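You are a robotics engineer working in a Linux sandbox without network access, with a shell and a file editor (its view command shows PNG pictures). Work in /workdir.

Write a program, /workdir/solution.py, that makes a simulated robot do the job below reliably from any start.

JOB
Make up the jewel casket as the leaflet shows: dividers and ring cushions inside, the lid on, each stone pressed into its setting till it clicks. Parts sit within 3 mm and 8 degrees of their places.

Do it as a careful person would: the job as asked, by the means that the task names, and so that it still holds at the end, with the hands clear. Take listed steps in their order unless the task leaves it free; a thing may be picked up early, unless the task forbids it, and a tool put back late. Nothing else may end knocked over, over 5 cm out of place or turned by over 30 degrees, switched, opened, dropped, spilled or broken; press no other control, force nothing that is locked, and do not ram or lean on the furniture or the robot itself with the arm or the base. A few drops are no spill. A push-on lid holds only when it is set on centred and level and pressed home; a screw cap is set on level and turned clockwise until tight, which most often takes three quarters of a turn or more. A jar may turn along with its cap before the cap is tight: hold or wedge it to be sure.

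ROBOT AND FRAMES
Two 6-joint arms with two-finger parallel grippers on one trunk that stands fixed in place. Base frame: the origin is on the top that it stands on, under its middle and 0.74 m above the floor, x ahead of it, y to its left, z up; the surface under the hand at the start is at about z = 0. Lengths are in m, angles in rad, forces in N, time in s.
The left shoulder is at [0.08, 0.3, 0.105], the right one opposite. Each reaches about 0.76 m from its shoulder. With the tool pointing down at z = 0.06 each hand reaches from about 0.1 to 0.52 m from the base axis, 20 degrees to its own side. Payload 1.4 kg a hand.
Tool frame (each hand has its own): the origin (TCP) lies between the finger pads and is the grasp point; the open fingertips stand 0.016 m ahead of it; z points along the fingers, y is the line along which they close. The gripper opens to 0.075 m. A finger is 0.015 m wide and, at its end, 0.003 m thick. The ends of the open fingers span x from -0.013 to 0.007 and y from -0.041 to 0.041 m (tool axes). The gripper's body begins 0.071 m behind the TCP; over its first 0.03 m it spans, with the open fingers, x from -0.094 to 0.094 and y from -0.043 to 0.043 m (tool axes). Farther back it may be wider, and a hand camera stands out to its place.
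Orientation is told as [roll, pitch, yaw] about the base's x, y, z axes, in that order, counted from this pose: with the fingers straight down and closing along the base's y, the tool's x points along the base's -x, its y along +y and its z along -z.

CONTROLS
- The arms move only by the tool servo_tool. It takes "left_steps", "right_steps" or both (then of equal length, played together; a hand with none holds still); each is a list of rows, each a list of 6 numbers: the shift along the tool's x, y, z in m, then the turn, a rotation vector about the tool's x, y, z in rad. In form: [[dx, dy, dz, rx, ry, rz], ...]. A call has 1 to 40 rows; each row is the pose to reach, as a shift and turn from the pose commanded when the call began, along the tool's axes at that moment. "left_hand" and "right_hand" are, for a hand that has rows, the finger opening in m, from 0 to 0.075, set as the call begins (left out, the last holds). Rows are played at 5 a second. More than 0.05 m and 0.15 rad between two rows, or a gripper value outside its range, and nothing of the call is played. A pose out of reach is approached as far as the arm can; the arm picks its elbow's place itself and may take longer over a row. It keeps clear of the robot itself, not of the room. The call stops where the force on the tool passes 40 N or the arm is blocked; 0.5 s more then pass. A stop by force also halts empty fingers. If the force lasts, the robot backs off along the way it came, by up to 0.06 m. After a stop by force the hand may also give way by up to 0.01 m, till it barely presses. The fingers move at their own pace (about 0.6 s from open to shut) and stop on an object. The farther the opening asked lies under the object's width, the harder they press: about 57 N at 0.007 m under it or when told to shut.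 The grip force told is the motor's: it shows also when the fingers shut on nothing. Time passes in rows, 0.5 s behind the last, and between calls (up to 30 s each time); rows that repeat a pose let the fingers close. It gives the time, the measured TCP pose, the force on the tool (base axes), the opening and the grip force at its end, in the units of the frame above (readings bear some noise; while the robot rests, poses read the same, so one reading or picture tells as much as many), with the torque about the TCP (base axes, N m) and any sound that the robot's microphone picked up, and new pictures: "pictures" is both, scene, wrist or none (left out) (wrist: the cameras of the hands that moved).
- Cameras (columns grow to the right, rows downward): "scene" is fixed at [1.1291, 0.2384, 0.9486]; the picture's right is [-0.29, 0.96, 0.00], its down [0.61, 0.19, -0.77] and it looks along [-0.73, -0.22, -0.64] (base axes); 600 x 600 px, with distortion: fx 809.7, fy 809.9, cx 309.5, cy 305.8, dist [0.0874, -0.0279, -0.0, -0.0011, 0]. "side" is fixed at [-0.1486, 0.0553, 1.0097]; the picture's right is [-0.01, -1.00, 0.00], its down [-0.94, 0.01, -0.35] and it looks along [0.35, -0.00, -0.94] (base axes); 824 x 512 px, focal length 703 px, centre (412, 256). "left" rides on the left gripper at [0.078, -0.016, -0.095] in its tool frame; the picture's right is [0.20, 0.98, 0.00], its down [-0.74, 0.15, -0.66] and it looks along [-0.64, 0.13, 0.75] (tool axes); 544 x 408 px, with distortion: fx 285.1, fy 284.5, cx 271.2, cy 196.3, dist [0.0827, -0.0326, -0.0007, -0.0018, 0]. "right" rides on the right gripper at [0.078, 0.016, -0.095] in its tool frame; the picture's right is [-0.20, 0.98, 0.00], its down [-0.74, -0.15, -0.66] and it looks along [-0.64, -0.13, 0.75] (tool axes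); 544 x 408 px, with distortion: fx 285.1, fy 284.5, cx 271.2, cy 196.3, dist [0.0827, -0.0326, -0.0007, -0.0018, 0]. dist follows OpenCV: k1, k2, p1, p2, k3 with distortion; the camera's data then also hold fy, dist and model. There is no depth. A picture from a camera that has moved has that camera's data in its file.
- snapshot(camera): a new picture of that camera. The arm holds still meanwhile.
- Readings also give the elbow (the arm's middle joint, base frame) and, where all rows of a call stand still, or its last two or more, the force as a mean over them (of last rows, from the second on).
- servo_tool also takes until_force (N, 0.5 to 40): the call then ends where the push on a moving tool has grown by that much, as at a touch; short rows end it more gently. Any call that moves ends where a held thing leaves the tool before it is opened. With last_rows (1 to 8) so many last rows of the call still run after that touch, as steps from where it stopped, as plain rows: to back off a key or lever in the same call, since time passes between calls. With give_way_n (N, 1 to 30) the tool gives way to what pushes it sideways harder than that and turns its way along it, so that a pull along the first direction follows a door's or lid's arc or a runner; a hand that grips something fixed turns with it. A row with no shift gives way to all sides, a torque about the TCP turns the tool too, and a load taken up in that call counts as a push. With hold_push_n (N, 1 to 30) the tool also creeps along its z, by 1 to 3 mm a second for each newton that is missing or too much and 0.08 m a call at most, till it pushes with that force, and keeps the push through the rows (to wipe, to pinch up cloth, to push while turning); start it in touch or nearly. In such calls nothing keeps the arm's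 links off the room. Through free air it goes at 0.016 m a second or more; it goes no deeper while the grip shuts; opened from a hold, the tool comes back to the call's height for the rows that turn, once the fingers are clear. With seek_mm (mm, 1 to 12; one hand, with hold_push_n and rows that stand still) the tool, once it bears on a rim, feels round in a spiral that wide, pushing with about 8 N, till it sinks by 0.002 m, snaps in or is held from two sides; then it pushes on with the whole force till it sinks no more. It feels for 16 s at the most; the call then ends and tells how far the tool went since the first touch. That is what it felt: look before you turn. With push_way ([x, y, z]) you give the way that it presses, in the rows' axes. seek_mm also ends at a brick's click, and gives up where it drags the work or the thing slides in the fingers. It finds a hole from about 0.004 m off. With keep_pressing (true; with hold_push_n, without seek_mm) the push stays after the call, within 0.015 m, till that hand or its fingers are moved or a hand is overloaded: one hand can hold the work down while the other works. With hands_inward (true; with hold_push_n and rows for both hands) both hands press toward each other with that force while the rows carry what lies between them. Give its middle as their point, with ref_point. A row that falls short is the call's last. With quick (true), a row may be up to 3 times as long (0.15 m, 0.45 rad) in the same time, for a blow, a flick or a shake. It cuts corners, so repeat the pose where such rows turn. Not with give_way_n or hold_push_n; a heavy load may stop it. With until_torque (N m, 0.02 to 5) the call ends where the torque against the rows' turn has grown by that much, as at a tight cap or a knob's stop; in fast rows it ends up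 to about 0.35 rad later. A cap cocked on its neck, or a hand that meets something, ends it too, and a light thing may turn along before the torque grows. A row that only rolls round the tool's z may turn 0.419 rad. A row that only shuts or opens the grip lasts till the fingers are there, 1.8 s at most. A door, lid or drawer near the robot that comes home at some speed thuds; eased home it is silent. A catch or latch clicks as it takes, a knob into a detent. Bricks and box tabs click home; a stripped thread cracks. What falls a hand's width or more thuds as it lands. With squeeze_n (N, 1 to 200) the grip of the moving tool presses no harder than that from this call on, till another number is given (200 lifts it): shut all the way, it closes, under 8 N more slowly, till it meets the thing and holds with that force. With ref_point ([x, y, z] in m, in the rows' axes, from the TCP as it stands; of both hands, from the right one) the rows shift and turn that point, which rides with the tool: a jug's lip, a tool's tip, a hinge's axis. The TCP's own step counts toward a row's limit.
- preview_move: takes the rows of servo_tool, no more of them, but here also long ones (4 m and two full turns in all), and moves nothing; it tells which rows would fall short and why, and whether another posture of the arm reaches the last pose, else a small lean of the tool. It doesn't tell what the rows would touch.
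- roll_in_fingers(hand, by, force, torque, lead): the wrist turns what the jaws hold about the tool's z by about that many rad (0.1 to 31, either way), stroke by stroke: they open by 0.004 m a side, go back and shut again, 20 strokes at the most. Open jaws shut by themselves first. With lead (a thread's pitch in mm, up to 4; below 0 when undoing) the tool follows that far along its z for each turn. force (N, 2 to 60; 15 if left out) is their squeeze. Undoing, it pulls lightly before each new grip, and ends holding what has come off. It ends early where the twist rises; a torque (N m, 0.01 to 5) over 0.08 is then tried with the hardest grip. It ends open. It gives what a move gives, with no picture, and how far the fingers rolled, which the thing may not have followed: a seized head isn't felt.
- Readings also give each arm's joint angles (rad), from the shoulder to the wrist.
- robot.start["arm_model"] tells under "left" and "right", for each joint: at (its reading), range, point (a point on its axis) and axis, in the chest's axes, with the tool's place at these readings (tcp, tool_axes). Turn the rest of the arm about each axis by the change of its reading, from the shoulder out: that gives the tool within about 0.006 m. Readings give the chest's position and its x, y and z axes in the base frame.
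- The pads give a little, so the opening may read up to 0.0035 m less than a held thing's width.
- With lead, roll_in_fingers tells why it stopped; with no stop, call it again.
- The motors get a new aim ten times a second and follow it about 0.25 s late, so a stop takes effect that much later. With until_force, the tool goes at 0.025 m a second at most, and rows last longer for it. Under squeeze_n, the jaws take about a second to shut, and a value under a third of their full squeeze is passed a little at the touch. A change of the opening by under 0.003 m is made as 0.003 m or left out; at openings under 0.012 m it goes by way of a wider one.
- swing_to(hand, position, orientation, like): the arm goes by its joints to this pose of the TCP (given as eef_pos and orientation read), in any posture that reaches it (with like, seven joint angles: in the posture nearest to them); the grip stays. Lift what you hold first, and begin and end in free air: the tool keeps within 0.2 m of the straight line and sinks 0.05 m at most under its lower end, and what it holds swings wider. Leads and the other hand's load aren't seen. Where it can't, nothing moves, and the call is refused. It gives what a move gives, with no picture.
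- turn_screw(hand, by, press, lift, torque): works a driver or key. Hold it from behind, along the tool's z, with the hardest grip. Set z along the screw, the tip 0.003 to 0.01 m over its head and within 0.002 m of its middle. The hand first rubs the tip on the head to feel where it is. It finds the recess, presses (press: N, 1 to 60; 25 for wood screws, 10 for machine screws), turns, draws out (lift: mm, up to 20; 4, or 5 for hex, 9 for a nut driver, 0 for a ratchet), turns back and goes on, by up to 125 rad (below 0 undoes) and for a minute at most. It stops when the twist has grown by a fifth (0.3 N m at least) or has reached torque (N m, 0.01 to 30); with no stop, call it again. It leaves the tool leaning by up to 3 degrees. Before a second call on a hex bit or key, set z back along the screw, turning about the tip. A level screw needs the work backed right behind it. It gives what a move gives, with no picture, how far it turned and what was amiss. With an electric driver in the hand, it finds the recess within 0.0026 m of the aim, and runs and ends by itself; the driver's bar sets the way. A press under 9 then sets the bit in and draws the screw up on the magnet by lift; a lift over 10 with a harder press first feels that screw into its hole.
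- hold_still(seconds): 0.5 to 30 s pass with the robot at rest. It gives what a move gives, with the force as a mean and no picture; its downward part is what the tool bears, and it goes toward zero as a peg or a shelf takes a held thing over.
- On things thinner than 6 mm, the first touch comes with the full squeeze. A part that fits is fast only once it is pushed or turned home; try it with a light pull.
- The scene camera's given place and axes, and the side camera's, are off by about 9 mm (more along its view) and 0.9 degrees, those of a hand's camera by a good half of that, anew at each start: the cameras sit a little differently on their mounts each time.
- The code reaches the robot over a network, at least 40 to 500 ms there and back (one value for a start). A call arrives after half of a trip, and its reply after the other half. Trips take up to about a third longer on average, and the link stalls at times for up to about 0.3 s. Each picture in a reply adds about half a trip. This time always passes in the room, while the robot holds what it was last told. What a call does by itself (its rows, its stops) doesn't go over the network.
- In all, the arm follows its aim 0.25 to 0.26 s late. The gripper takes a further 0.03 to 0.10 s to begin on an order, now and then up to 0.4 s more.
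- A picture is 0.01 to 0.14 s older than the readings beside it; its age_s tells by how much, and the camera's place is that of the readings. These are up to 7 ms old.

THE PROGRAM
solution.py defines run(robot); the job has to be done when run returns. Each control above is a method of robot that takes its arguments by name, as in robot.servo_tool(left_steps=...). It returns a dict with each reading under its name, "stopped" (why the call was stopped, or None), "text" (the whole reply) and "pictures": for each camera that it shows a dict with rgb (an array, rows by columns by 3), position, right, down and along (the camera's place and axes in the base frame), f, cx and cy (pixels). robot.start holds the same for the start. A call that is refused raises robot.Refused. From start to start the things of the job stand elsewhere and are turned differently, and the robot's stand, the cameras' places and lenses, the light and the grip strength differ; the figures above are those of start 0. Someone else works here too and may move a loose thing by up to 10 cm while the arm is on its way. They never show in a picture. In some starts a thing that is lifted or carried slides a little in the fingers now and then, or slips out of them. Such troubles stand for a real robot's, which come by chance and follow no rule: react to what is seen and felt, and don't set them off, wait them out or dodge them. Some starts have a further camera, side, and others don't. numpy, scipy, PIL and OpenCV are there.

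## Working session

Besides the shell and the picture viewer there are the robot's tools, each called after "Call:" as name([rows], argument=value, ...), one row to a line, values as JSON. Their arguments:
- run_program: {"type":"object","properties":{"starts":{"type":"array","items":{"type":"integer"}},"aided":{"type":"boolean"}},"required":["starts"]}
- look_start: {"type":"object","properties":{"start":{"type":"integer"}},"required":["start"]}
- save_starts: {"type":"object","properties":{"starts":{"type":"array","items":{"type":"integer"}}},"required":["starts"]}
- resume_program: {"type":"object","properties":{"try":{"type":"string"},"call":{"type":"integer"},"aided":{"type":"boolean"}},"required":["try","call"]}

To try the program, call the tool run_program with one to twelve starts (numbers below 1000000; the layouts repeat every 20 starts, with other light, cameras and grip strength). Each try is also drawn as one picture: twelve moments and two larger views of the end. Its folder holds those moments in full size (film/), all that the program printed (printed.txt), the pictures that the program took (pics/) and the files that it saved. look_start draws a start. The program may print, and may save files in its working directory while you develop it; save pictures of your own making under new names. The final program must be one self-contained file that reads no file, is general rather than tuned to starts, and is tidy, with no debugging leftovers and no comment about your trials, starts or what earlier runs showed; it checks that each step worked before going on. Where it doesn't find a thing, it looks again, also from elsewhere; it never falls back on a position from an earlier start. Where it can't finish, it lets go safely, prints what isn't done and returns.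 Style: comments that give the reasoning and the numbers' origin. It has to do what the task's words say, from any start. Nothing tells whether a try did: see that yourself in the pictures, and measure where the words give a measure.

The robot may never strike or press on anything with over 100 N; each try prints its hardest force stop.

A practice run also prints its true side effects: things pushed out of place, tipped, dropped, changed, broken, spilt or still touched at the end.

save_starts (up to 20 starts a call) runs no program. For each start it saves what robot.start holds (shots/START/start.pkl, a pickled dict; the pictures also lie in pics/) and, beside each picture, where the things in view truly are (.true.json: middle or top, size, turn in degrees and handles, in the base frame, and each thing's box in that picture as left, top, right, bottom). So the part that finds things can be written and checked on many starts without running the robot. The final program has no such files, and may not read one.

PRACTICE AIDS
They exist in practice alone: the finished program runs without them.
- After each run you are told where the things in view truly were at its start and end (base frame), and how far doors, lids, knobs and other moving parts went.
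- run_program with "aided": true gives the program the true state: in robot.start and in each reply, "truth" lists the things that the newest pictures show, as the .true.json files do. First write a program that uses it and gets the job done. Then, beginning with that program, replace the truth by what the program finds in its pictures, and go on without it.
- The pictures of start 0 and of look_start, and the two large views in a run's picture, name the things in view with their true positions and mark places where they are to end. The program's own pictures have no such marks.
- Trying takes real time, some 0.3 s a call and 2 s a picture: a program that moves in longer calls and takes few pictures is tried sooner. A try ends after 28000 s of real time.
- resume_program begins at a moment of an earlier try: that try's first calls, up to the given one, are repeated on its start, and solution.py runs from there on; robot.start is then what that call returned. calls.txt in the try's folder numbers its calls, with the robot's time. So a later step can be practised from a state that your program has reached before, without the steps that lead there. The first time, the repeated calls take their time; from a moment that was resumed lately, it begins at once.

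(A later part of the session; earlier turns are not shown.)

```bash
cd /workdir; wc -l src/*; cat src/00*.py src/10_shapes.py src/20_vision.py
```

```text
  228 src/10_shapes.py
  274 src/20_vision.py
  131 src/25_blobs.py
  166 src/30_model.py
  273 src/40_arm.py
 1072 total
"""Makes up the jewel casket in the leaflet's order, guided by the two hand cameras.

The arms' readings are some degrees and millimetres off, while the parts fit to about half a
millimetre. So every picture is matched against the outlines of the bench, which calibrates
the arm that took it, and every part is steered by where it is seen to be.

All places are in the bench frame: its origin lies on the table under the middle of the
casket's wooden frame, x runs across the mat toward the leaflet, y along the mat toward the
dividers, z up. Poses are 4 x 4 matrices; a twist is a shift followed by a rotation vector.
"""
import copy
import itertools

import cv2
import numpy as np
from scipy.spatial.transform import Rotation

MM = 0.001
DEG = np.pi / 180
UP = np.array([0.0, 0.0, 1.0])


# ---------------------------------------------------------------- poses

def pose(position=(0, 0, 0), turn=(0, 0, 0)):
    """The pose with this position and rotation vector. Like the functions that follow, it also
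    takes whole arrays of them."""
    position, turn = np.broadcast_arrays(np.asarray(position, float), np.asarray(turn, float))
    matrix = np.zeros(turn.shape[:-1] + (4, 4))
    turns = Rotation.from_rotvec(turn.reshape(-1, 3).copy()).as_matrix()
    matrix[..., :3, :3] = turns.reshape(turn.shape + (3,))
    matrix[..., :3, 3], matrix[..., 3, 3] = position, 1
    return matrix


def from_twist(twist):
    return pose(twist[..., :3], twist[..., 3:])


def to_twist(matrix):
    shift = matrix[..., :3, 3]
    turn = Rotation.from_matrix(matrix[..., :3, :3].reshape(-1, 3, 3)).as_rotvec()
    return np.concatenate([shift, turn.reshape(shift.shape)], -1)


inverse = np.linalg.inv


def apply(matrix, points):
    shift = matrix[..., :3, 3] if np.ndim(points) == 1 else matrix[..., None, :3, 3]
    return np.asarray(points, float) @ matrix[..., :3, :3].swapaxes(-1, -2) + shift


def flat(x, y, z=0.0, yaw=0.0):
    """A level pose."""
    return pose((x, y, z), np.multiply.outer(yaw, UP))


def raised(matrix, height):
    return pose(np.multiply.outer(height, UP)) @ matrix


def yaw_of(matrix):
    return np.arctan2(matrix[..., 1, 0] - matrix[..., 0, 1], matrix[..., 0, 0] + matrix[..., 1, 1])


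def tilt_of(matrix):
    return np.arccos(np.clip(matrix[..., 2, 2], -1, 1))


def length(vector):
    return np.linalg.norm(vector, axis=-1)


def unit(vector):
    return vector / (length(vector)[..., None] + 1e-12)


def spread(shift, turn):
    """The covariance of a twist from its standard deviations (numbers or triples)."""
    return np.diag(np.r_[np.broadcast_to(shift, 3), np.broadcast_to(turn, 3)] ** 2)


def carry_twist(matrix):
    """The 6 x 6 map of a small twist about a pose's own axes to one about its parent's."""
    turn, (x, y, z) = matrix[:3, :3], matrix[:3, 3]
    lever = np.array([[0, -z, y], [z, 0, -x], [-y, x, 0]])
    return np.block([[turn, lever @ turn], [np.zeros((3, 3)), turn]])


# ---------------------------------------------------------------- shapes
# Things are described as convex solids, given by their corners. The sizes (written in mm)
# are those of the kit and of the gripper, measured by triangulation from the hand cameras.

def block(x0, x1, y0, y1, z0, z1):
    return np.array(list(itertools.product((x0, x1), (y0, y1), (z0, z1))), float) * MM


def oval(a, b, count=32):
    angle = np.arange(count) * 2 * np.pi / count
    return np.c_[a * np.cos(angle), b * np.sin(angle)]


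def cut_square(half, cut):
    return np.array([[sx * (half - cut * k), sy * (half - cut * (1 - k))]
                     for sx in (-1, 1) for sy in (-1, 1) for k in (0, 1)])


def stack(*layers):
    """A solid through several outlines, each given with its height."""
    return np.vstack([np.c_[xy, np.full(len(xy), z)] for xy, z in layers]) * MM


class Solid:
    """A convex solid, the colour cue that marks its outline, and how far off it can be seen."""

    def __init__(self, corners, cue, sight=0.35, fine=False):
        self.corners, self.cue, self.sight = corners, cue, sight
        self.fine = fine  # so thin that a wide search would take its neighbour for it

    def moved(self, matrix):
        return Solid(apply(matrix, self.corners), self.cue, self.sight, self.fine)


MAT_TOP = 12 * MM
MAT_HALF = np.array([124.5, 309.0]) * MM
MAT_COLOUR = np.array([72.0, 80.0, 74.0])
LEAFLET_LEAN, LEAFLET_LENGTH = 26.5 * DEG, 0.297  # an A3 sheet on an easel, facing the robot
RIM_TOP = 46 * MM
MAT = Solid(block(-124.8, 123.8, -309.3, 309.3, 11.99, 12), 'mat', sight=0.45)
FRAME = Solid(block(-58.2, 58.2, -80.3, 80.3, 12, 21.3), 'wood')
OPENING = Solid(block(-43.5, 43.5, -65.6, 65.6, 45.19, 45.2), 'lining')
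RIBS = [Solid(corners, 'rib', sight=0.22, fine=True)
        for wall in (-1, 1) for side in (-1, 1) for corners in (
            block(side * 2, side * 4.5, wall * 63.8, wall * 61, 16, 37.7),
            block(wall * 41.7, wall * 38.9, -22 + side * 2, -22 + side * 4.5, 16, 37.7),
            block(wall * 41.7, wall * 38.9, 22 + side * 2, 22 + side * 4.5, 16, 37.7))]

# The finger as three cross-sections along the tool's z. Each has the corners front inside,
# front outside, rear inside and rear outside, as (x, distance from the pad's face).
FINGER_SECTIONS = [
    (13.4, [(6.9, -0.1), (6.9, 2.9), (-4.5, -0.1), (-4.5, 0.9)]),
    (-6.6, [(7.0, 0.4), (5.3, 6.8), (-21.9, 0.15), (-21.9, 1.15)]),
    (-42.0, [(7.0, 2.8), (7.3, 18.7), (-55.7, 3.1), (-55.7, 4.1)]),
    (-66.0, [(8.0, 4.0), (8.0, 24.0), (-92.0, 4.0), (-92.0, 22.0)]),
]
FINGERTIP = 14.5 * MM  # ahead of the TCP, found by touching the mat
HAND_BODY = np.array(  # the gripper's body as the task gives it, then the wrist behind it
    list(itertools.product(np.linspace(-94, 94, 13), np.linspace(-43, 43, 7), (-71, -105)))
    + list(itertools.product(np.linspace(-90, 0, 4), (-45, 0, 45), (-140, -180, -220)))) * MM
HAND_FACE = block(-94, 0, -60, 60, -72, -66)  # the part of the gripper's body that the camera sees


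def finger_solids(gap):
    """Both fingers in the tool frame, each as three solids from the tip back."""
    rings = [np.array([(x, y, z) for x, y in ring]) * MM + (0, gap / 2, 0)
             for z, ring in FINGER_SECTIONS]
    return [Solid(np.vstack(pair) * (1, side, 1), 'finger')
            for pair in zip(rings, rings[1:]) for side in (-1, 1)]


def hand_points(gap):
    """Points all over the hand, closest together at the fingertips, for finding collisions."""
    rings = np.array([[(x, y, z) for x, y in ring] for z, ring in FINGER_SECTIONS]) * MM
    rings[0, :, 2] = FINGERTIP
    points = []
    for level in (0, 0.15, 0.3, 0.5, 0.75, 1, 1.2, 1.45, 1.7, 2, 2.5, 3):
        k = min(int(level), 2)
        ring = rings[k] + (rings[k + 1] - rings[k]) * (level - k)
        points += [ring[:2] + (ring[2:] - ring[:2]) * share for share in np.linspace(0, 1, 5)]
    finger = np.vstack(points) + (0, gap / 2, 0)
    return np.vstack([finger, finger * (1, -1, 1), HAND_BODY])


class Obstacle:
    """An upright prism with half sizes (a, b) between two heights; round if b is None."""

    def __init__(self, place, a, b, bottom, top):
        self.into = inverse(place @ pose((0, 0, (bottom + top) / 2)))
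        self.half, self.radius = ((0, 0), a) if b is None else ((a, b), 0)
        self.half_height = (top - bottom) / 2
        self.top = apply(place, (0, 0, top))[2]

    def distance(self, points):
        local = np.abs(apply(self.into, points))
        x, y = local[..., 0] - self.half[0], local[..., 1] - self.half[1]
        aside = corner_distance(x, y) - self.radius
        return corner_distance(aside, local[..., 2] - self.half_height)

    def hides(self, points, eye, margin=-0.2 * MM):
        """Which points lie behind it, taken as a box and grown by the margin."""
        half = np.r_[np.add(self.half, self.radius), self.half_height] + margin
        start = apply(self.into, points)
        ray = apply(self.into, eye) - start + 1e-12
        low, high = (-half - start) / ray, (half - start) / ray
        enter, leave = np.minimum(low, high).max(-1), np.maximum(low, high).min(-1)
        return (leave > np.maximum(enter, 0)) & (enter < 1)


def box(place, a, b, bottom, top):
    """An obstacle with its sizes in mm."""
    return Obstacle(place, a * MM, b and b * MM, bottom * MM, top * MM)


CASKET_BOX = box(np.eye(4), 47, 69, 12, 46)


def corner_distance(x, y):
    """The signed distance from the quarter plane where both x and y are negative."""
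    return np.hypot(np.maximum(x, 0), np.maximum(y, 0)) + np.minimum(np.maximum(x, y), 0)


def clearance(places, points, obstacles, enough=0.03):
    """For each pose, how near the points that it carries come to any obstacle."""
    places = np.reshape(places, (-1, 4, 4))
    room = np.full(len(places), enough)
    # Taken in small clusters, most points are ruled out by the distance of their middle.
    cells = np.unique(np.floor(points / 0.045), axis=0, return_inverse=True)[1].ravel()
    clusters = [points[cells == cell] for cell in range(cells.max() + 1)]
    middles = apply(places, [cluster.mean(0) for cluster in clusters])
    radii = np.array([length(cluster - cluster.mean(0)).max() for cluster in clusters])
    for obstacle in obstacles:
        near = obstacle.distance(middles) - radii < room[:, None]
        for k in np.flatnonzero(near.any(0)):
            close = near[:, k]
            distance = obstacle.distance(apply(places[close], clusters[k])).min(1)
            room[close] = np.minimum(room[close], distance)
    return room


# ---------------------------------------------------------------- pictures

def log_ratio(rgb, first, second):
    """Colour ratios do not change with shade. The 6 keeps the grain of dark pixels small."""
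    return np.log((rgb[..., first] + 6) / (rgb[..., second] + 6))


def redness(rgb):
    return log_ratio(rgb, 0, 1)


def blueness(rgb):
    return log_ratio(rgb, 2, 1)


def is_mat(rgb):
    return (redness(rgb) < 0.02) & (redness(rgb) > -0.3) & (np.abs(blueness(rgb) + 0.06) < 0.2)


# For each cue: a measure that drops from inside an outline to outside, the least drop that
# counts as an edge, and a test of the colours found inside and outside.
CUES = {
    'mat': (lambda c: -redness(c), 0.1, lambda i, o: is_mat(i) & (redness(o) > 0.1)),
    'wood': (redness, 0.1, lambda i, o: is_mat(o) & (redness(i) > 0.1)),
    'lining': (lambda c: -c[..., 0] / 100, 0.15, lambda i, o: blueness(i) > 0.1),
    'rib': (lambda c: log_ratio(c, 0, 2), 0.12, lambda i, o: blueness(o) > 0.05),
    'finger': (lambda c: -np.log(c.mean(-1) + 6), 0.2, lambda i, o: i.mean(-1) < 90),
    'gold': (lambda c: -blueness(c) + redness(c) / 2, 0.1, lambda i, o: blueness(i) < -0.1),
    'plate': (lambda c: np.log(c[..., 0] + 6), 0.12, lambda i, o: is_mat(o)),
}


class View:
    """A picture from a hand's camera, with its lens and its pose in the bench frame."""

    def __init__(self, picture, gain):
        self.rgb = picture['rgb'].astype(np.float32) * gain.astype(np.float32)
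        self.focal = np.array([picture['f'], picture.get('fy', picture['f'])])
        self.centre = np.array([picture['cx'], picture['cy']])
        self.dist = np.asarray(picture.get('dist', np.zeros(5)), float)
        self.camera = np.eye(4)
        self.blocked = np.zeros(self.rgb.shape[:2], np.uint8)

    @property
    def eye(self):
        return self.camera[:3, 3]

    def project(self, points):
        """Pixels of points, by OpenCV's lens model. Points far outside the view stay outside."""
        local = (np.asarray(points, float) - self.eye) @ self.camera[:3, :3]
        xy = local[..., :2] / np.maximum(local[..., 2:], 1e-3)
        x, y = xy[..., 0], xy[..., 1]
        k1, k2, p1, p2 = self.dist[:4]
        r2 = np.minimum(x * x + y * y, 2.0)
        radial = 1 + k1 * r2 + k2 * r2 * r2
        near = r2 < 2.0
        bent = np.stack([x * radial + near * (2 * p1 * x * y + p2 * (r2 + 2 * x * x)),
                         y * radial + near * (2 * p2 * x * y + p1 * (r2 + 2 * y * y))], -1)
        return np.clip(bent * self.focal + self.centre, -5000, 5000)

    def rays(self, pixels):
        """The directions in which the pixels look."""
        bent = ((np.asarray(pixels, float) - self.centre) / self.focal).reshape(-1, 1, 2)
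        xy = cv2.undistortPoints(bent, np.eye(3), self.dist)[:, 0]
        return unit(np.c_[xy, np.ones(len(xy))] @ self.camera[:3, :3].T)

    def shows(self, pixels, border=4):
        """Which pixels lie in the picture and clear of the hand and of what it holds."""
        rows, columns = self.blocked.shape
        u, v = np.round(pixels[..., 0]).astype(int), np.round(pixels[..., 1]).astype(int)
        inside = (u >= border) & (u < columns - border) & (v >= border) & (v < rows - border)
        return inside & (self.blocked[np.clip(v, 0, rows - 1), np.clip(u, 0, columns - 1)] == 0)

    def block_out(self, corners, margin=4):
        hull = cv2.convexHull(np.round(self.project(corners)).astype(np.int32))
        cv2.fillConvexPoly(self.blocked, hull, 1)
        cv2.polylines(self.blocked, [hull], True, 1, 2 * margin)

    def sample(self, pixels):
        return cv2.remap(self.rgb, pixels.astype(np.float32), None, cv2.INTER_LINEAR,
                         borderMode=cv2.BORDER_REPLICATE)

    def plan(self, height, centre, half, step):
        """The picture laid on a level plane: colours, where they are valid, and their places."""
        xs, ys = (centre[k] + np.arange(-half[k], half[k], step) for k in (0, 1))
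        points = np.stack([*np.meshgrid(xs, ys, indexing='ij'),
                           np.full((len(xs), len(ys)), height)], -1)
        pixels = self.project(points)
        return self.sample(pixels), self.shows(pixels), points


def outline(corners, eye, spacing):
    """Points along the outline of a convex solid, a given angle apart as seen from the eye,
    and the outline's direction at each."""
    rays = corners - eye
    axis = unit(rays.mean(0))
    if (unit(rays) @ axis).min() < 0.2:  # a wide flat solid right under the eye
        axis = -UP
    across = unit(np.cross(axis, (0.36, 0.48, 0.8)))
    depth = np.maximum(rays @ axis, 1e-3)
    image = np.c_[rays @ across, rays @ np.cross(axis, across)] / depth[:, None]
    order = cv2.convexHull((image * 1000).astype(np.float32), returnPoints=False)[:, 0]
    start = corners[order]
    edge = np.roll(start, -1, 0) - start
    angle = np.linalg.norm(edge, axis=1) / np.linalg.norm(start + edge / 2 - eye, axis=1)
    travelled = np.r_[0, np.cumsum(angle)]
    marks = np.arange(spacing / 2, travelled[-1], spacing)
    k = np.searchsorted(travelled, marks) - 1
    return start[k] + edge[k] * ((marks - travelled[k]) / angle[k])[:, None], unit(edge[k])


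def find_edges(view, cue, pixels, normals, reach):
    """How far along each normal the cue's edge lies, in pixels, and where one was found."""
    measure, least, plausible = CUES[cue]
    steps = np.arange(-reach - 3, reach + 3.01, 0.5)
    line = pixels[:, None] + normals[:, None] * steps[:, None]
    along = normals[:, None, ::-1] * (1, -1)
    colours = sum(view.sample(line + along * k) for k in (-1, 0, 1)) / 3
    kernel = np.array([[1, 2, 2, 1, 0, -1, -2, -2, -1]]) / 6
    drop = cv2.filter2D(measure(colours).astype(np.float32), -1, kernel)[:, 6:-6]
    steps = steps[6:-6]
    best = (drop * (1 - 0.4 * (steps / (reach + 1)) ** 2)).argmax(1)
    index = np.arange(len(pixels))
    window = colours[index[:, None], best[:, None] + np.arange(13)]
    inner, outer = window[:, 1:4].mean(1), window[:, -4:-1].mean(1)
    # Blur mixes colours linearly, so the exact place is where their difference changes fastest.
    # Most of the common brightness is left out of it, since shadows lie along many edges.
    common = unit(unit(inner) + unit(outer))
    contrast = inner - outer - 0.7 * common * ((inner - outer) * common).sum(1, keepdims=True)
    slope = np.maximum(-np.diff((window * contrast[:, None]).sum(2)), 0) ** 2
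    slope *= np.hanning(14)[1:-1]
    offset = steps[best] + slope @ (np.arange(12) - 5.5) / 2 / (slope.sum(1) + 1e-9)
    found = (drop[index, best] > least) & (best > 0) & (best < len(steps) - 1)
    return offset, found & plausible(inner, outer)


def match_outline(view, solids, place, reach, hidden=None):
    """Matches the outlines of solids at a place. Gives the model's points, the pixels and normals
    of the edges found for them, and how many points were looked for."""
    eye = apply(inverse(place), view.eye)
    found, sought = [], 0
    for solid in solids:
        if solid.fine and reach > 4:
            continue
        size = np.ptp(solid.corners, axis=0).max()
        points, ways = outline(solid.corners, eye, (2.5 if size < 0.05 else 5) / view.focal[0])
        pixels = view.project(apply(place, points))
        keep = view.shows(pixels) & (np.linalg.norm(points - eye, axis=1) < solid.sight)
        if hidden is not None and keep.any():
            keep &= ~hidden(points, eye, solid)
        if not keep.any():
            continue
        points, ways, pixels = points[keep], ways[keep], pixels[keep]
        normals = unit(view.project(apply(place, points + ways * 1e-4)) - pixels)[:, ::-1] * (1, -1)
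        inward = view.project(apply(place, points + (solid.corners.mean(0) - points) * 1e-3))
        normals *= -np.sign(((inward - pixels) * normals).sum(1, keepdims=True))
        offset, good = find_edges(view, solid.cue, pixels, normals, reach)
        good &= view.shows(pixels + normals * offset[:, None])
        found.append((points[good], (pixels + normals * offset[:, None])[good], normals[good]))
        sought += len(points)
    if not found:
        return np.zeros((0, 3)), np.zeros((0, 2)), np.zeros((0, 2)), 0
    return (*(np.concatenate(column) for column in zip(*found)), sought)


class Fit:
    """The pose that lays the outlines of some solids on the edges in one or more views.

    The guess counts as a measurement with the given covariance. The search narrows from round
    to round (reaches, in pixels). With slack, each view may be off by about that distance.
    Results: place; information, what the edges alone tell of it; count, the number of points
    within a pixel of their edge; share, their part of all points looked for.
    """

    EDGE_NOISE = 0.8  # pixels; thrice the scatter, since neighbouring points err alike

    def __init__(self, views, solids, guess, covariance, reaches, hidden=None, slack=0.0):
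        size = 6 + 3 * len(views)
        prior = np.eye(size) / max(slack, 1e-6) ** 2
        prior[:6, :6] = np.linalg.inv(covariance)
        self.place, shifts = guess, np.zeros((len(views), 3))
        for reach in reaches:
            matches = [match_outline(view, solids, pose(shift) @ self.place, reach, hidden)
                       for view, shift in zip(views, shifts)]
            for _ in range(3):
                normal, gradient, errors = np.zeros((size, size)), np.zeros(size), []
                for k, (view, match) in enumerate(zip(views, matches)):
                    error, slope = self._linearise(view, pose(shifts[k]) @ self.place, *match[:3])
                    rows = np.zeros((len(error), size))
                    rows[:, :6] = slope
                    rows[:, 6 + 3 * k:9 + 3 * k] = slope[:, :3] @ self.place[:3, :3].T
                    weight = 1 / (1 + (error / (reach / 3)) ** 2) ** 2 / self.EDGE_NOISE ** 2
                    normal += rows.T @ (rows * weight[:, None])
                    gradient += rows.T @ (weight * error)
                    errors.append(error)
                state = np.r_[to_twist(inverse(guess) @ self.place), shifts.ravel()]
                step = -np.linalg.solve(normal + prior, gradient + prior @ state)
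                self.place = self.place @ from_twist(step[:6])
                shifts = shifts + step[6:].reshape(-1, 3)
        errors = np.abs(np.concatenate(errors))
        self.shifts = shifts
        self.information = normal[:6, :6]
        self.covariance = np.linalg.inv(normal + prior)[:6, :6]
        self.sought = sum(match[3] for match in matches)
        self.count = int((errors < 1).sum())
        self.share = self.count / max(self.sought, 1)
        self.quality = np.exp(-(errors / 0.7) ** 2).sum() / max(self.sought, 1)

    @staticmethod
    def _linearise(view, place, points, pixels, normals):
        """Each point's distance from its edge, and how that changes with a twist of the place."""
        world = apply(place, points)
        at = view.project(world)
        pull = np.stack([((view.project(world + 1e-5 * axis) - at) * normals).sum(1) / 1e-5
                         for axis in place[:3, :3].T], 1)
        return ((at - pixels) * normals).sum(1), np.c_[pull, np.cross(points, pull)]


def hidden_on_bench(points, eye, solid):
    """The casket hides what lies behind it; its ribs show only through its opening."""
    if solid.cue == 'rib':
        share = (RIM_TOP - points[:, 2:]) / (eye[2] - points[:, 2:])
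        return (np.abs(points + (eye - points) * share)[:, :2] > (41 * MM, 63 * MM)).any(1)
    if solid.corners[:, 2].max() > RIM_TOP - 1.5 * MM:
        return np.zeros(len(points), bool)
    return CASKET_BOX.hides(points, eye)


def hidden_on_fingers(points, eye, solid):
    """Only the fingers' long edges and tips are outlines, not the joints between the solids."""
    joints = np.array([z for z, _ in FINGER_SECTIONS[1:]]) * MM
    return (np.abs(points[:, 2:] - joints) < 1.5 * MM).any(1) | (points[:, 2] < -40 * MM)


def best_pattern_match(field, valid, pattern_at, yaws):
    """Slides turned patterns over a plan. Gives the best sum, its cell and its yaw."""
    field = np.where(valid, field, 0).astype(np.float32)
    best = (-np.inf, None, None)
    for yaw in yaws:
        score = cv2.filter2D(field, -1, pattern_at(yaw), borderType=cv2.BORDER_CONSTANT)
        cell = np.unravel_index(score.argmax(), score.shape)
        best = max(best, (float(score[cell]), cell, yaw), key=lambda entry: entry[0])
    return best


def turned_grid(half, step, yaw):
    """The cells of a square pattern, in the axes of a thing turned by yaw."""
    ticks = np.arange(-round(half / step), round(half / step) + 1) * step
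    x, y = np.meshgrid(ticks, ticks, indexing='ij')
    return x * np.cos(yaw) + y * np.sin(yaw), y * np.cos(yaw) - x * np.sin(yaw)


def is_lining(rgb):
    return (blueness(rgb) > 0.22) & (redness(rgb) < 0.05) & (redness(rgb) > -0.45)


def spot_casket(view, centre):
    """Where the blue inside of the casket lies in a view: its pose and the share of it seen."""
    step = 3 * MM
    colours, valid, points = view.plan(RIM_TOP, centre, (0.25, 0.45), step)

    def pattern(yaw):
        x, y = turned_grid(0.095, step, yaw)
        distance = np.maximum(np.abs(x) - 43 * MM, np.abs(y) - 65 * MM)
        return np.where(distance < 0, 1, np.where(distance < 15 * MM, -1, 0)).astype(np.float32)

    score, cell, yaw = best_pattern_match(is_lining(colours) - 0.3, valid, pattern,
                                          np.arange(-32, 33, 4) * DEG)
    x, y = turned_grid(0.095, step, yaw)
    inside = ((np.abs(x) < 43 * MM) & (np.abs(y) < 65 * MM)).astype(np.float32)
    blue = cv2.filter2D((is_lining(colours) & valid).astype(np.float32), -1, inside / inside.sum())
    return flat(*points[cell][:2], 0, yaw), blue[cell]cat: 'src/00*.py': No such file or directory
```

```bash
cd /workdir; cat src/25_blobs.py src/30_model.py
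```

```text
# ---------------------------------------------------------------- stones and cushions in pictures

# For each colour: its typical redness and blueness once the picture is balanced on the mat, and
# a looser test that also takes in the glossy sides, which mirror the table.
COLOURS = {
    'turquoise': ((-0.8, 0.0), lambda red, blue: (red < -0.25) & (blue < 0.25)),
    'lapis': ((-0.25, 0.75), lambda red, blue: blue > 0.08 + np.maximum(-red, 0) / 2),
    'amethyst': ((0.38, 0.6), lambda red, blue: (blue > 0.08) & (red > 0)),
    'carnelian': ((0.76, -0.62), lambda red, blue: (red > 0.6) & (blue < -0.2)),
    'cushion': ((0.77, 0.07), lambda red, blue: (red > 0.35) & (np.abs(blue - 0.03) < 0.18)),
}


def chroma(rgb):
    return np.stack([redness(rgb), blueness(rgb)], -1)


def colour_cue(typical):
    return lambda c: chroma(c) @ unit(np.array(typical)), 0.08, lambda inner, outer: True


CUES.update({name: colour_cue(typical) for name, (typical, _) in COLOURS.items()})


class Blob:
    """A patch of one colour, kept as the planes through the eye that touch it all round.
    The convex thing behind the patch touches each of these planes too."""

    WAYS = oval(1, 1, 36)

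    def __init__(self, view, colour, pixels):
        self.view, self.eye = view, view.eye
        # The outermost pixels in each direction are moved onto the exact edge.
        lead = pixels @ self.WAYS.T
        weight = np.exp(2 * (lead - lead.max(0)))
        rim = weight.T @ pixels / weight.sum(0)[:, None]
        rim += self.WAYS * (lead.max(0) - (rim * self.WAYS).sum(1))[:, None]
        offset, found = find_edges(view, colour, rim, self.WAYS, 2.5)
        rim += self.WAYS * np.where(found, offset, 0)[:, None]
        rays = view.rays(rim)
        self.ray = unit(rays.mean(0))
        normals = unit(np.cross(rays, view.rays(rim + self.WAYS[:, ::-1] * (1, -1))))
        normals *= np.sign(((rays - self.ray) * normals).sum(1, keepdims=True))
        clear = found & view.shows(rim[:, None] + oval(1.5, 1.5, 4), 2).all(1)
        self.rays, self.normals = rays[clear], normals[clear]

    def drop_hidden_planes(self, middle, obstacles):
        """Where something stands before the thing, the patch ends at that outline instead."""
        points = self.eye + self.rays * length(middle - self.eye)
        clear = np.ones(len(points), bool)
        for obstacle in obstacles:
            if obstacle.top > middle[2]:
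                clear &= ~obstacle.hides(points, self.eye, 1.5 * MM)
        self.rays, self.normals = self.rays[clear], self.normals[clear]

    def miss(self, point):
        """How far the patch's middle lies beside a point."""
        return length(np.cross(point - self.eye, self.ray))

    @property
    def whole(self):
        return len(self.normals) / len(self.WAYS)


def find_blobs(view, colour):
    typical, test = COLOURS[colour]
    tints = chroma(cv2.GaussianBlur(view.rgb, (0, 0), 0.7))
    mask = test(tints[..., 0], tints[..., 1]).astype(np.uint8)
    square = np.ones((3, 3), np.uint8)
    mask = cv2.morphologyEx(mask, cv2.MORPH_OPEN, square)
    count, labels = cv2.connectedComponents(cv2.dilate(mask, square))  # bridges the cushion's slit
    labels *= mask
    blobs = []
    for label in np.flatnonzero(np.bincount(labels.ravel(), minlength=count)[1:] >= 30) + 1:
        pixels = np.argwhere(labels == label)
        if np.linalg.norm(np.median(tints[tuple(pixels.T)], axis=0) - typical) < 0.38:
            blobs.append(Blob(view, colour, pixels[:, ::-1].astype(float)))
    return blobs


def fit_blobs(corners, blobs, guesses, covariance, floors=None, slack=0.7 * MM):
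    """Moves a convex shape from each guess until it touches the planes of some blobs.

    Each guess also counts as a measurement, with the covariance of a twist about its own axes.
    Each view may be shifted by about the slack, and its patch swollen or shrunk by blur. Given
    the heights of some floors, the shape's lowest corner is drawn to the nearest one.
    Gives the poses and their costs (robust sums of squared errors, in standard deviations).
    """
    normals = np.vstack([blob.normals for blob in blobs])
    eyes = np.vstack([np.tile(blob.eye, (len(blob.normals), 1)) for blob in blobs])
    owner = np.repeat(np.eye(len(blobs)), [len(blob.normals) for blob in blobs], axis=0)
    pixel = np.linalg.norm(guesses[0][:3, 3] - eyes, axis=1) / 285
    nuisance = np.hstack([owner * column[:, None] for column in (*(normals.T * slack), pixel / 3)])
    # Glossy rims mirror what is behind them, so patches come out small: by half a pixel on top,
    # and by more, and less evenly, on the underside.
    under = np.clip(0.3 - 2 * normals[:, 2], 0, 1)
    noise = (0.5 + 0.7 * under) * pixel
    heights = (normals * eyes).sum(1) + (0.5 + 0.6 * under) * pixel
    if floors is not None:  # one more plane, which no view's errors affect
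        normals, noise, heights = np.vstack([normals, -UP]), np.r_[noise, 0.4 * MM], np.r_[heights, 0]
        nuisance = np.vstack([nuisance, np.zeros(nuisance.shape[1])])
    prior = np.eye(6 + nuisance.shape[1])
    prior[:6, :6] = np.linalg.inv(covariance)
    guesses = np.array(guesses)
    state, middle = np.zeros((len(guesses), len(prior))), corners.mean(0)
    for width in (8, 6, 4, 3, 2, 2, 2, 2, 2):
        moves = np.tile(np.eye(4), (len(guesses), 1, 1))  # the turns are about the middle
        moves[:, :3, :3] = Rotation.from_rotvec(state[:, 3:6]).as_matrix()
        moves[:, :3, 3] = state[:, :3] + middle - moves[:, :3, :3] @ middle
        places = guesses @ moves
        local = normals @ places[:, :3, :3]
        lead = local @ (corners - middle).T
        # A softened maximum, so that the touching point glides along faces and does not jump.
        touch = np.exp((lead - lead.max(2, keepdims=True)) / (0.15 * MM))
        touch = touch @ (corners - middle) / touch.sum(2, keepdims=True)
        error = lead.max(2) + local @ middle + places[:, :3, 3] @ normals.T - heights
        error += state[:, 6:] @ nuisance.T
        if floors is not None:
            gaps = error[:, -1:] + floors
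            error[:, -1] = np.take_along_axis(gaps, np.abs(gaps).argmin(1)[:, None], 1)[:, 0]
        slope = np.concatenate([normals @ guesses[:, :3, :3],
                                np.cross(touch, local) @ moves[:, :3, :3].transpose(0, 2, 1),
                                np.broadcast_to(nuisance, (len(state), *nuisance.shape))], 2)
        ratio = (error / noise / width) ** 2
        costs = width ** 2 * np.log1p(ratio).sum(1) + ((state @ prior) * state).sum(1)
        pull = (slope / (noise ** 2 * (1 + ratio))[..., None]).transpose(0, 2, 1)
        state -= np.linalg.solve(pull @ slope + prior,
                                 pull @ error[..., None] + (state @ prior)[..., None])[..., 0]
    return places, costs


# ---------------------------------------------------------------- the arm's model

JOINTS = [0, 1, 3, 4, 5, 6]  # the readings list seven; the third does not exist on this arm
TOOL_DOWN = np.diag([-1.0, 1.0, -1.0])  # the tool's axes at roll, pitch and yaw 0


def tool_pose(position, yaw=0.0, pitch=0.0, roll=0.0):
    matrix = pose(position)
    matrix[:3, :3] = Rotation.from_euler('xyz', (roll, pitch, yaw)).as_matrix() @ TOOL_DOWN
    return matrix


class Chain:
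    """An arm's nominal kinematics in the base frame, from robot.start['arm_model']."""

    def __init__(self, model, chest):
        self.axes = unit(np.array(model['axis'], float)[JOINTS])
        self.points = np.array(model['point'], float)[JOINTS] + chest
        self.zero = np.array(model['at'], float)[JOINTS]
        self.limits = np.array(model['range'], float)[JOINTS]
        self.tool = pose(np.array(model['tcp']) + chest)
        self.tool[:3, :3] = Rotation.from_matrix(np.array(model['tool_axes']).T).as_matrix()

    def forward(self, angles):
        """The tool's pose, and each joint's axis and a point on it."""
        turns = pose(self.points, (angles - self.zero)[..., None] * self.axes) @ pose(-self.points)
        for k in range(1, 6):
            turns[..., k, :, :] = turns[..., k - 1, :, :] @ turns[..., k, :, :]
        axes = (turns[..., :3, :3] @ self.axes[..., None])[..., 0]
        points = (turns[..., :3, :3] @ self.points[..., None])[..., 0] + turns[..., :3, 3]
        return turns[..., 5, :, :] @ self.tool, axes, points

    def jacobian(self, angles):
        """The tool's pose, and how its shift and turn in the base frame follow each joint."""
        tool, axes, points = self.forward(angles)
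        shifts = np.cross(axes, tool[..., None, :3, 3] - points)
        return tool, np.concatenate([shifts, axes], -1).swapaxes(-1, -2)

    def solve(self, targets, seed=None):
        """Joint angles for tool poses, elbow up and whatever the limits, and which were found."""
        shape, targets = targets.shape[:-2], targets.reshape(-1, 4, 4)
        angles = self._seed(targets) if seed is None else np.tile(seed, (len(targets), 1))
        unsolved = np.arange(len(targets))
        for _ in range(20):
            tool, slope = self.jacobian(angles[unsolved])
            error = to_twist(targets[unsolved] @ inverse(tool))
            error[:, :3] = targets[unsolved, :3, 3] - tool[:, :3, 3]
            back = slope.swapaxes(1, 2)
            step = np.linalg.solve(back @ slope + 1e-5 * np.eye(6), back @ error[..., None])[..., 0]
            angles[unsolved] += step / np.maximum(np.abs(step).max(1, keepdims=True) / 0.4, 1)
            unsolved = unsolved[np.abs(error).max(1) > 1e-4]
            if not len(unsolved):
                break
        found = ~np.isin(np.arange(len(targets)), unsolved)
        return angles.reshape(shape + (6,)), found.reshape(shape)

    def _seed(self, targets):
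        """A half-bent arm that points at the wrist's place, with the hand rolled to suit."""
        wrist = apply(targets, (-0.044, 0, -0.2)) - self.points[0]
        bearing = np.arctan2(wrist[:, 1], wrist[:, 0])
        roll = (yaw_of(targets[:, :3, :3] @ TOOL_DOWN) - bearing + np.pi) % (2 * np.pi) - np.pi
        angles = np.tile([0, 0.3, 1.6, 1.2, np.pi / 2, 0], (len(targets), 1))
        angles[:, 0] = bearing * np.sign(self.axes[0, 2])
        angles[:, 5] = roll * np.sign(self.axes[5, 2])
        return angles

    def margin(self, angles):
        return np.minimum(angles - self.limits[:, 0], self.limits[:, 1] - angles).min(-1)

    def load(self, angles):
        """The torque of the arm's own weight about each joint, from rough link masses in kg."""
        tool, axes, points = self.forward(angles)
        shoulder, elbow, pitch, yaw, roll = np.moveaxis(points, -2, 0)[1:]
        masses = [(1.15, (shoulder + elbow) / 2), (0.7, (elbow + pitch) / 2), (0.45, yaw),
                  (0.37, roll), (0.75, apply(tool, (-0.035, 0, -0.1)))]
        torque = np.zeros(np.shape(angles))
        for link, (mass, middle) in enumerate(masses, start=2):
            moment = np.cross(middle[..., None, :] - points[..., :link, :], -9.81 * mass * UP)
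            torque[..., :link] += (axes[..., :link, :] * moment).sum(-1)
        return torque


class Calibration:
    """A Kalman filter for where the hand truly is, given the joint readings.

    Its 28 states are errors of: the arm's base (a twist), the joints' zeros, the hand on its
    flange (a twist), the stiffness of four joints, and what else holds only near the present
    posture. The spreads and the two tables below come from fitting these states to views of
    the bench; they leave about 0.4 mm and 0.1 degrees.
    """

    BASE, ZEROS, FLANGE, FLEX, LOCAL = (slice(0, 6), slice(6, 12), slice(12, 18), slice(18, 22),
                                        slice(22, 28))
    FLEX_PER_NM = np.array([0, 0.07, 0.06, 0.48, 0.28, 0]) * DEG
    BACKLASH = np.array([0.1, 0.02, 0.01, 0.02, 0.05, 0.06]) * DEG
    LOCAL_SPREAD = np.array([0.08, 0.06, 0.08, 0.12, 0.12, 0.15]) * DEG

    def __init__(self, chain):
        self.chain = chain
        self.base = np.eye(4)
        self.state = np.zeros(28)
        self.covariance = np.diag(np.r_[
            np.array([30, 30, 5]) * MM, np.array([0.3, 0.7, 6]) * DEG,
            np.array([0.6, 0.9, 0.9, 2.5, 2.0, 2.2]) * DEG,
            np.array([0.6, 0.8, 1.0]) * MM, np.full(3, 0.3 * DEG),
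            np.array([0.04, 0.1, 0.2, 0.25]) * DEG, self.LOCAL_SPREAD] ** 2)
        self.sense = np.zeros(6)  # the side of its backlash that each joint last drove on

    def travel(self, change):
        """The further the joints have turned, the less of the local errors still holds."""
        self.sense = np.clip(self.sense + change / 0.003, -1, 1)
        keep = np.ones(28)
        keep[self.LOCAL] = np.exp(-np.linalg.norm(change) / 0.8 - 0.01)
        self.state *= keep
        self.covariance *= np.outer(keep, keep)
        self.covariance[self.LOCAL, self.LOCAL] += np.diag(
            (1 - keep[self.LOCAL] ** 2) * self.LOCAL_SPREAD ** 2)

    def _joint_errors(self, angles):
        flex = self.FLEX_PER_NM + np.r_[0, self.state[self.FLEX], 0]
        return (self.state[self.ZEROS] + self.state[self.LOCAL] - self.BACKLASH * self.sense
                + flex * self.chain.load(angles))

    def ends(self):
        return self.base @ from_twist(self.state[self.BASE]), from_twist(self.state[self.FLANGE])

    def tool(self, angles):
        """The true pose of the tool in the bench frame at these readings."""
        base, flange = self.ends()
        return base @ self.chain.forward(angles + self._joint_errors(angles))[0] @ flange

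    def angles_for(self, targets, seed=None):
        """The readings at which the tool truly has these poses, and how far the joints then are
        from their ends (-1 for a pose that is too far away)."""
        base, flange = self.ends()
        angles, found = self.chain.solve(inverse(base) @ targets @ inverse(flange), seed)
        angles = angles - self._joint_errors(angles - self.state[self.ZEROS])
        return angles, np.where(found, self.chain.margin(angles), -1.0)

    def _slope(self, angles):
        """How each state moves the hand, as a twist in the bench frame."""
        base, _ = self.ends()
        tool, axes, points = self.chain.forward(angles + self._joint_errors(angles))
        joints = carry_twist(base) @ np.r_[np.cross(points, axes).T, axes.T]
        return np.hstack([carry_twist(base), joints, carry_twist(base @ tool),
                          (joints * self.chain.load(angles))[:, 1:5], joints])

    def doubt(self, angles):
        """The covariance of the hand's pose, as a twist in the bench frame."""
        slope = self._slope(angles)
        return slope @ self.covariance @ slope.T

    def correct(self, angles, fit):
        """Takes in a fit of the bench that was made with the doubt above as its covariance.

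        Where the bench seems shifted one way, the hand is off the other way. The fit has
        already weighed the picture against the prediction, so its result is passed on to the
        states in full.
        """
        slope = self._slope(angles)
        doubt = slope @ self.covariance @ slope.T
        gain = self.covariance @ slope.T @ np.linalg.inv(doubt)
        self.state -= gain @ to_twist(fit.place)
        self.covariance -= gain @ (doubt - fit.covariance) @ gain.T
```

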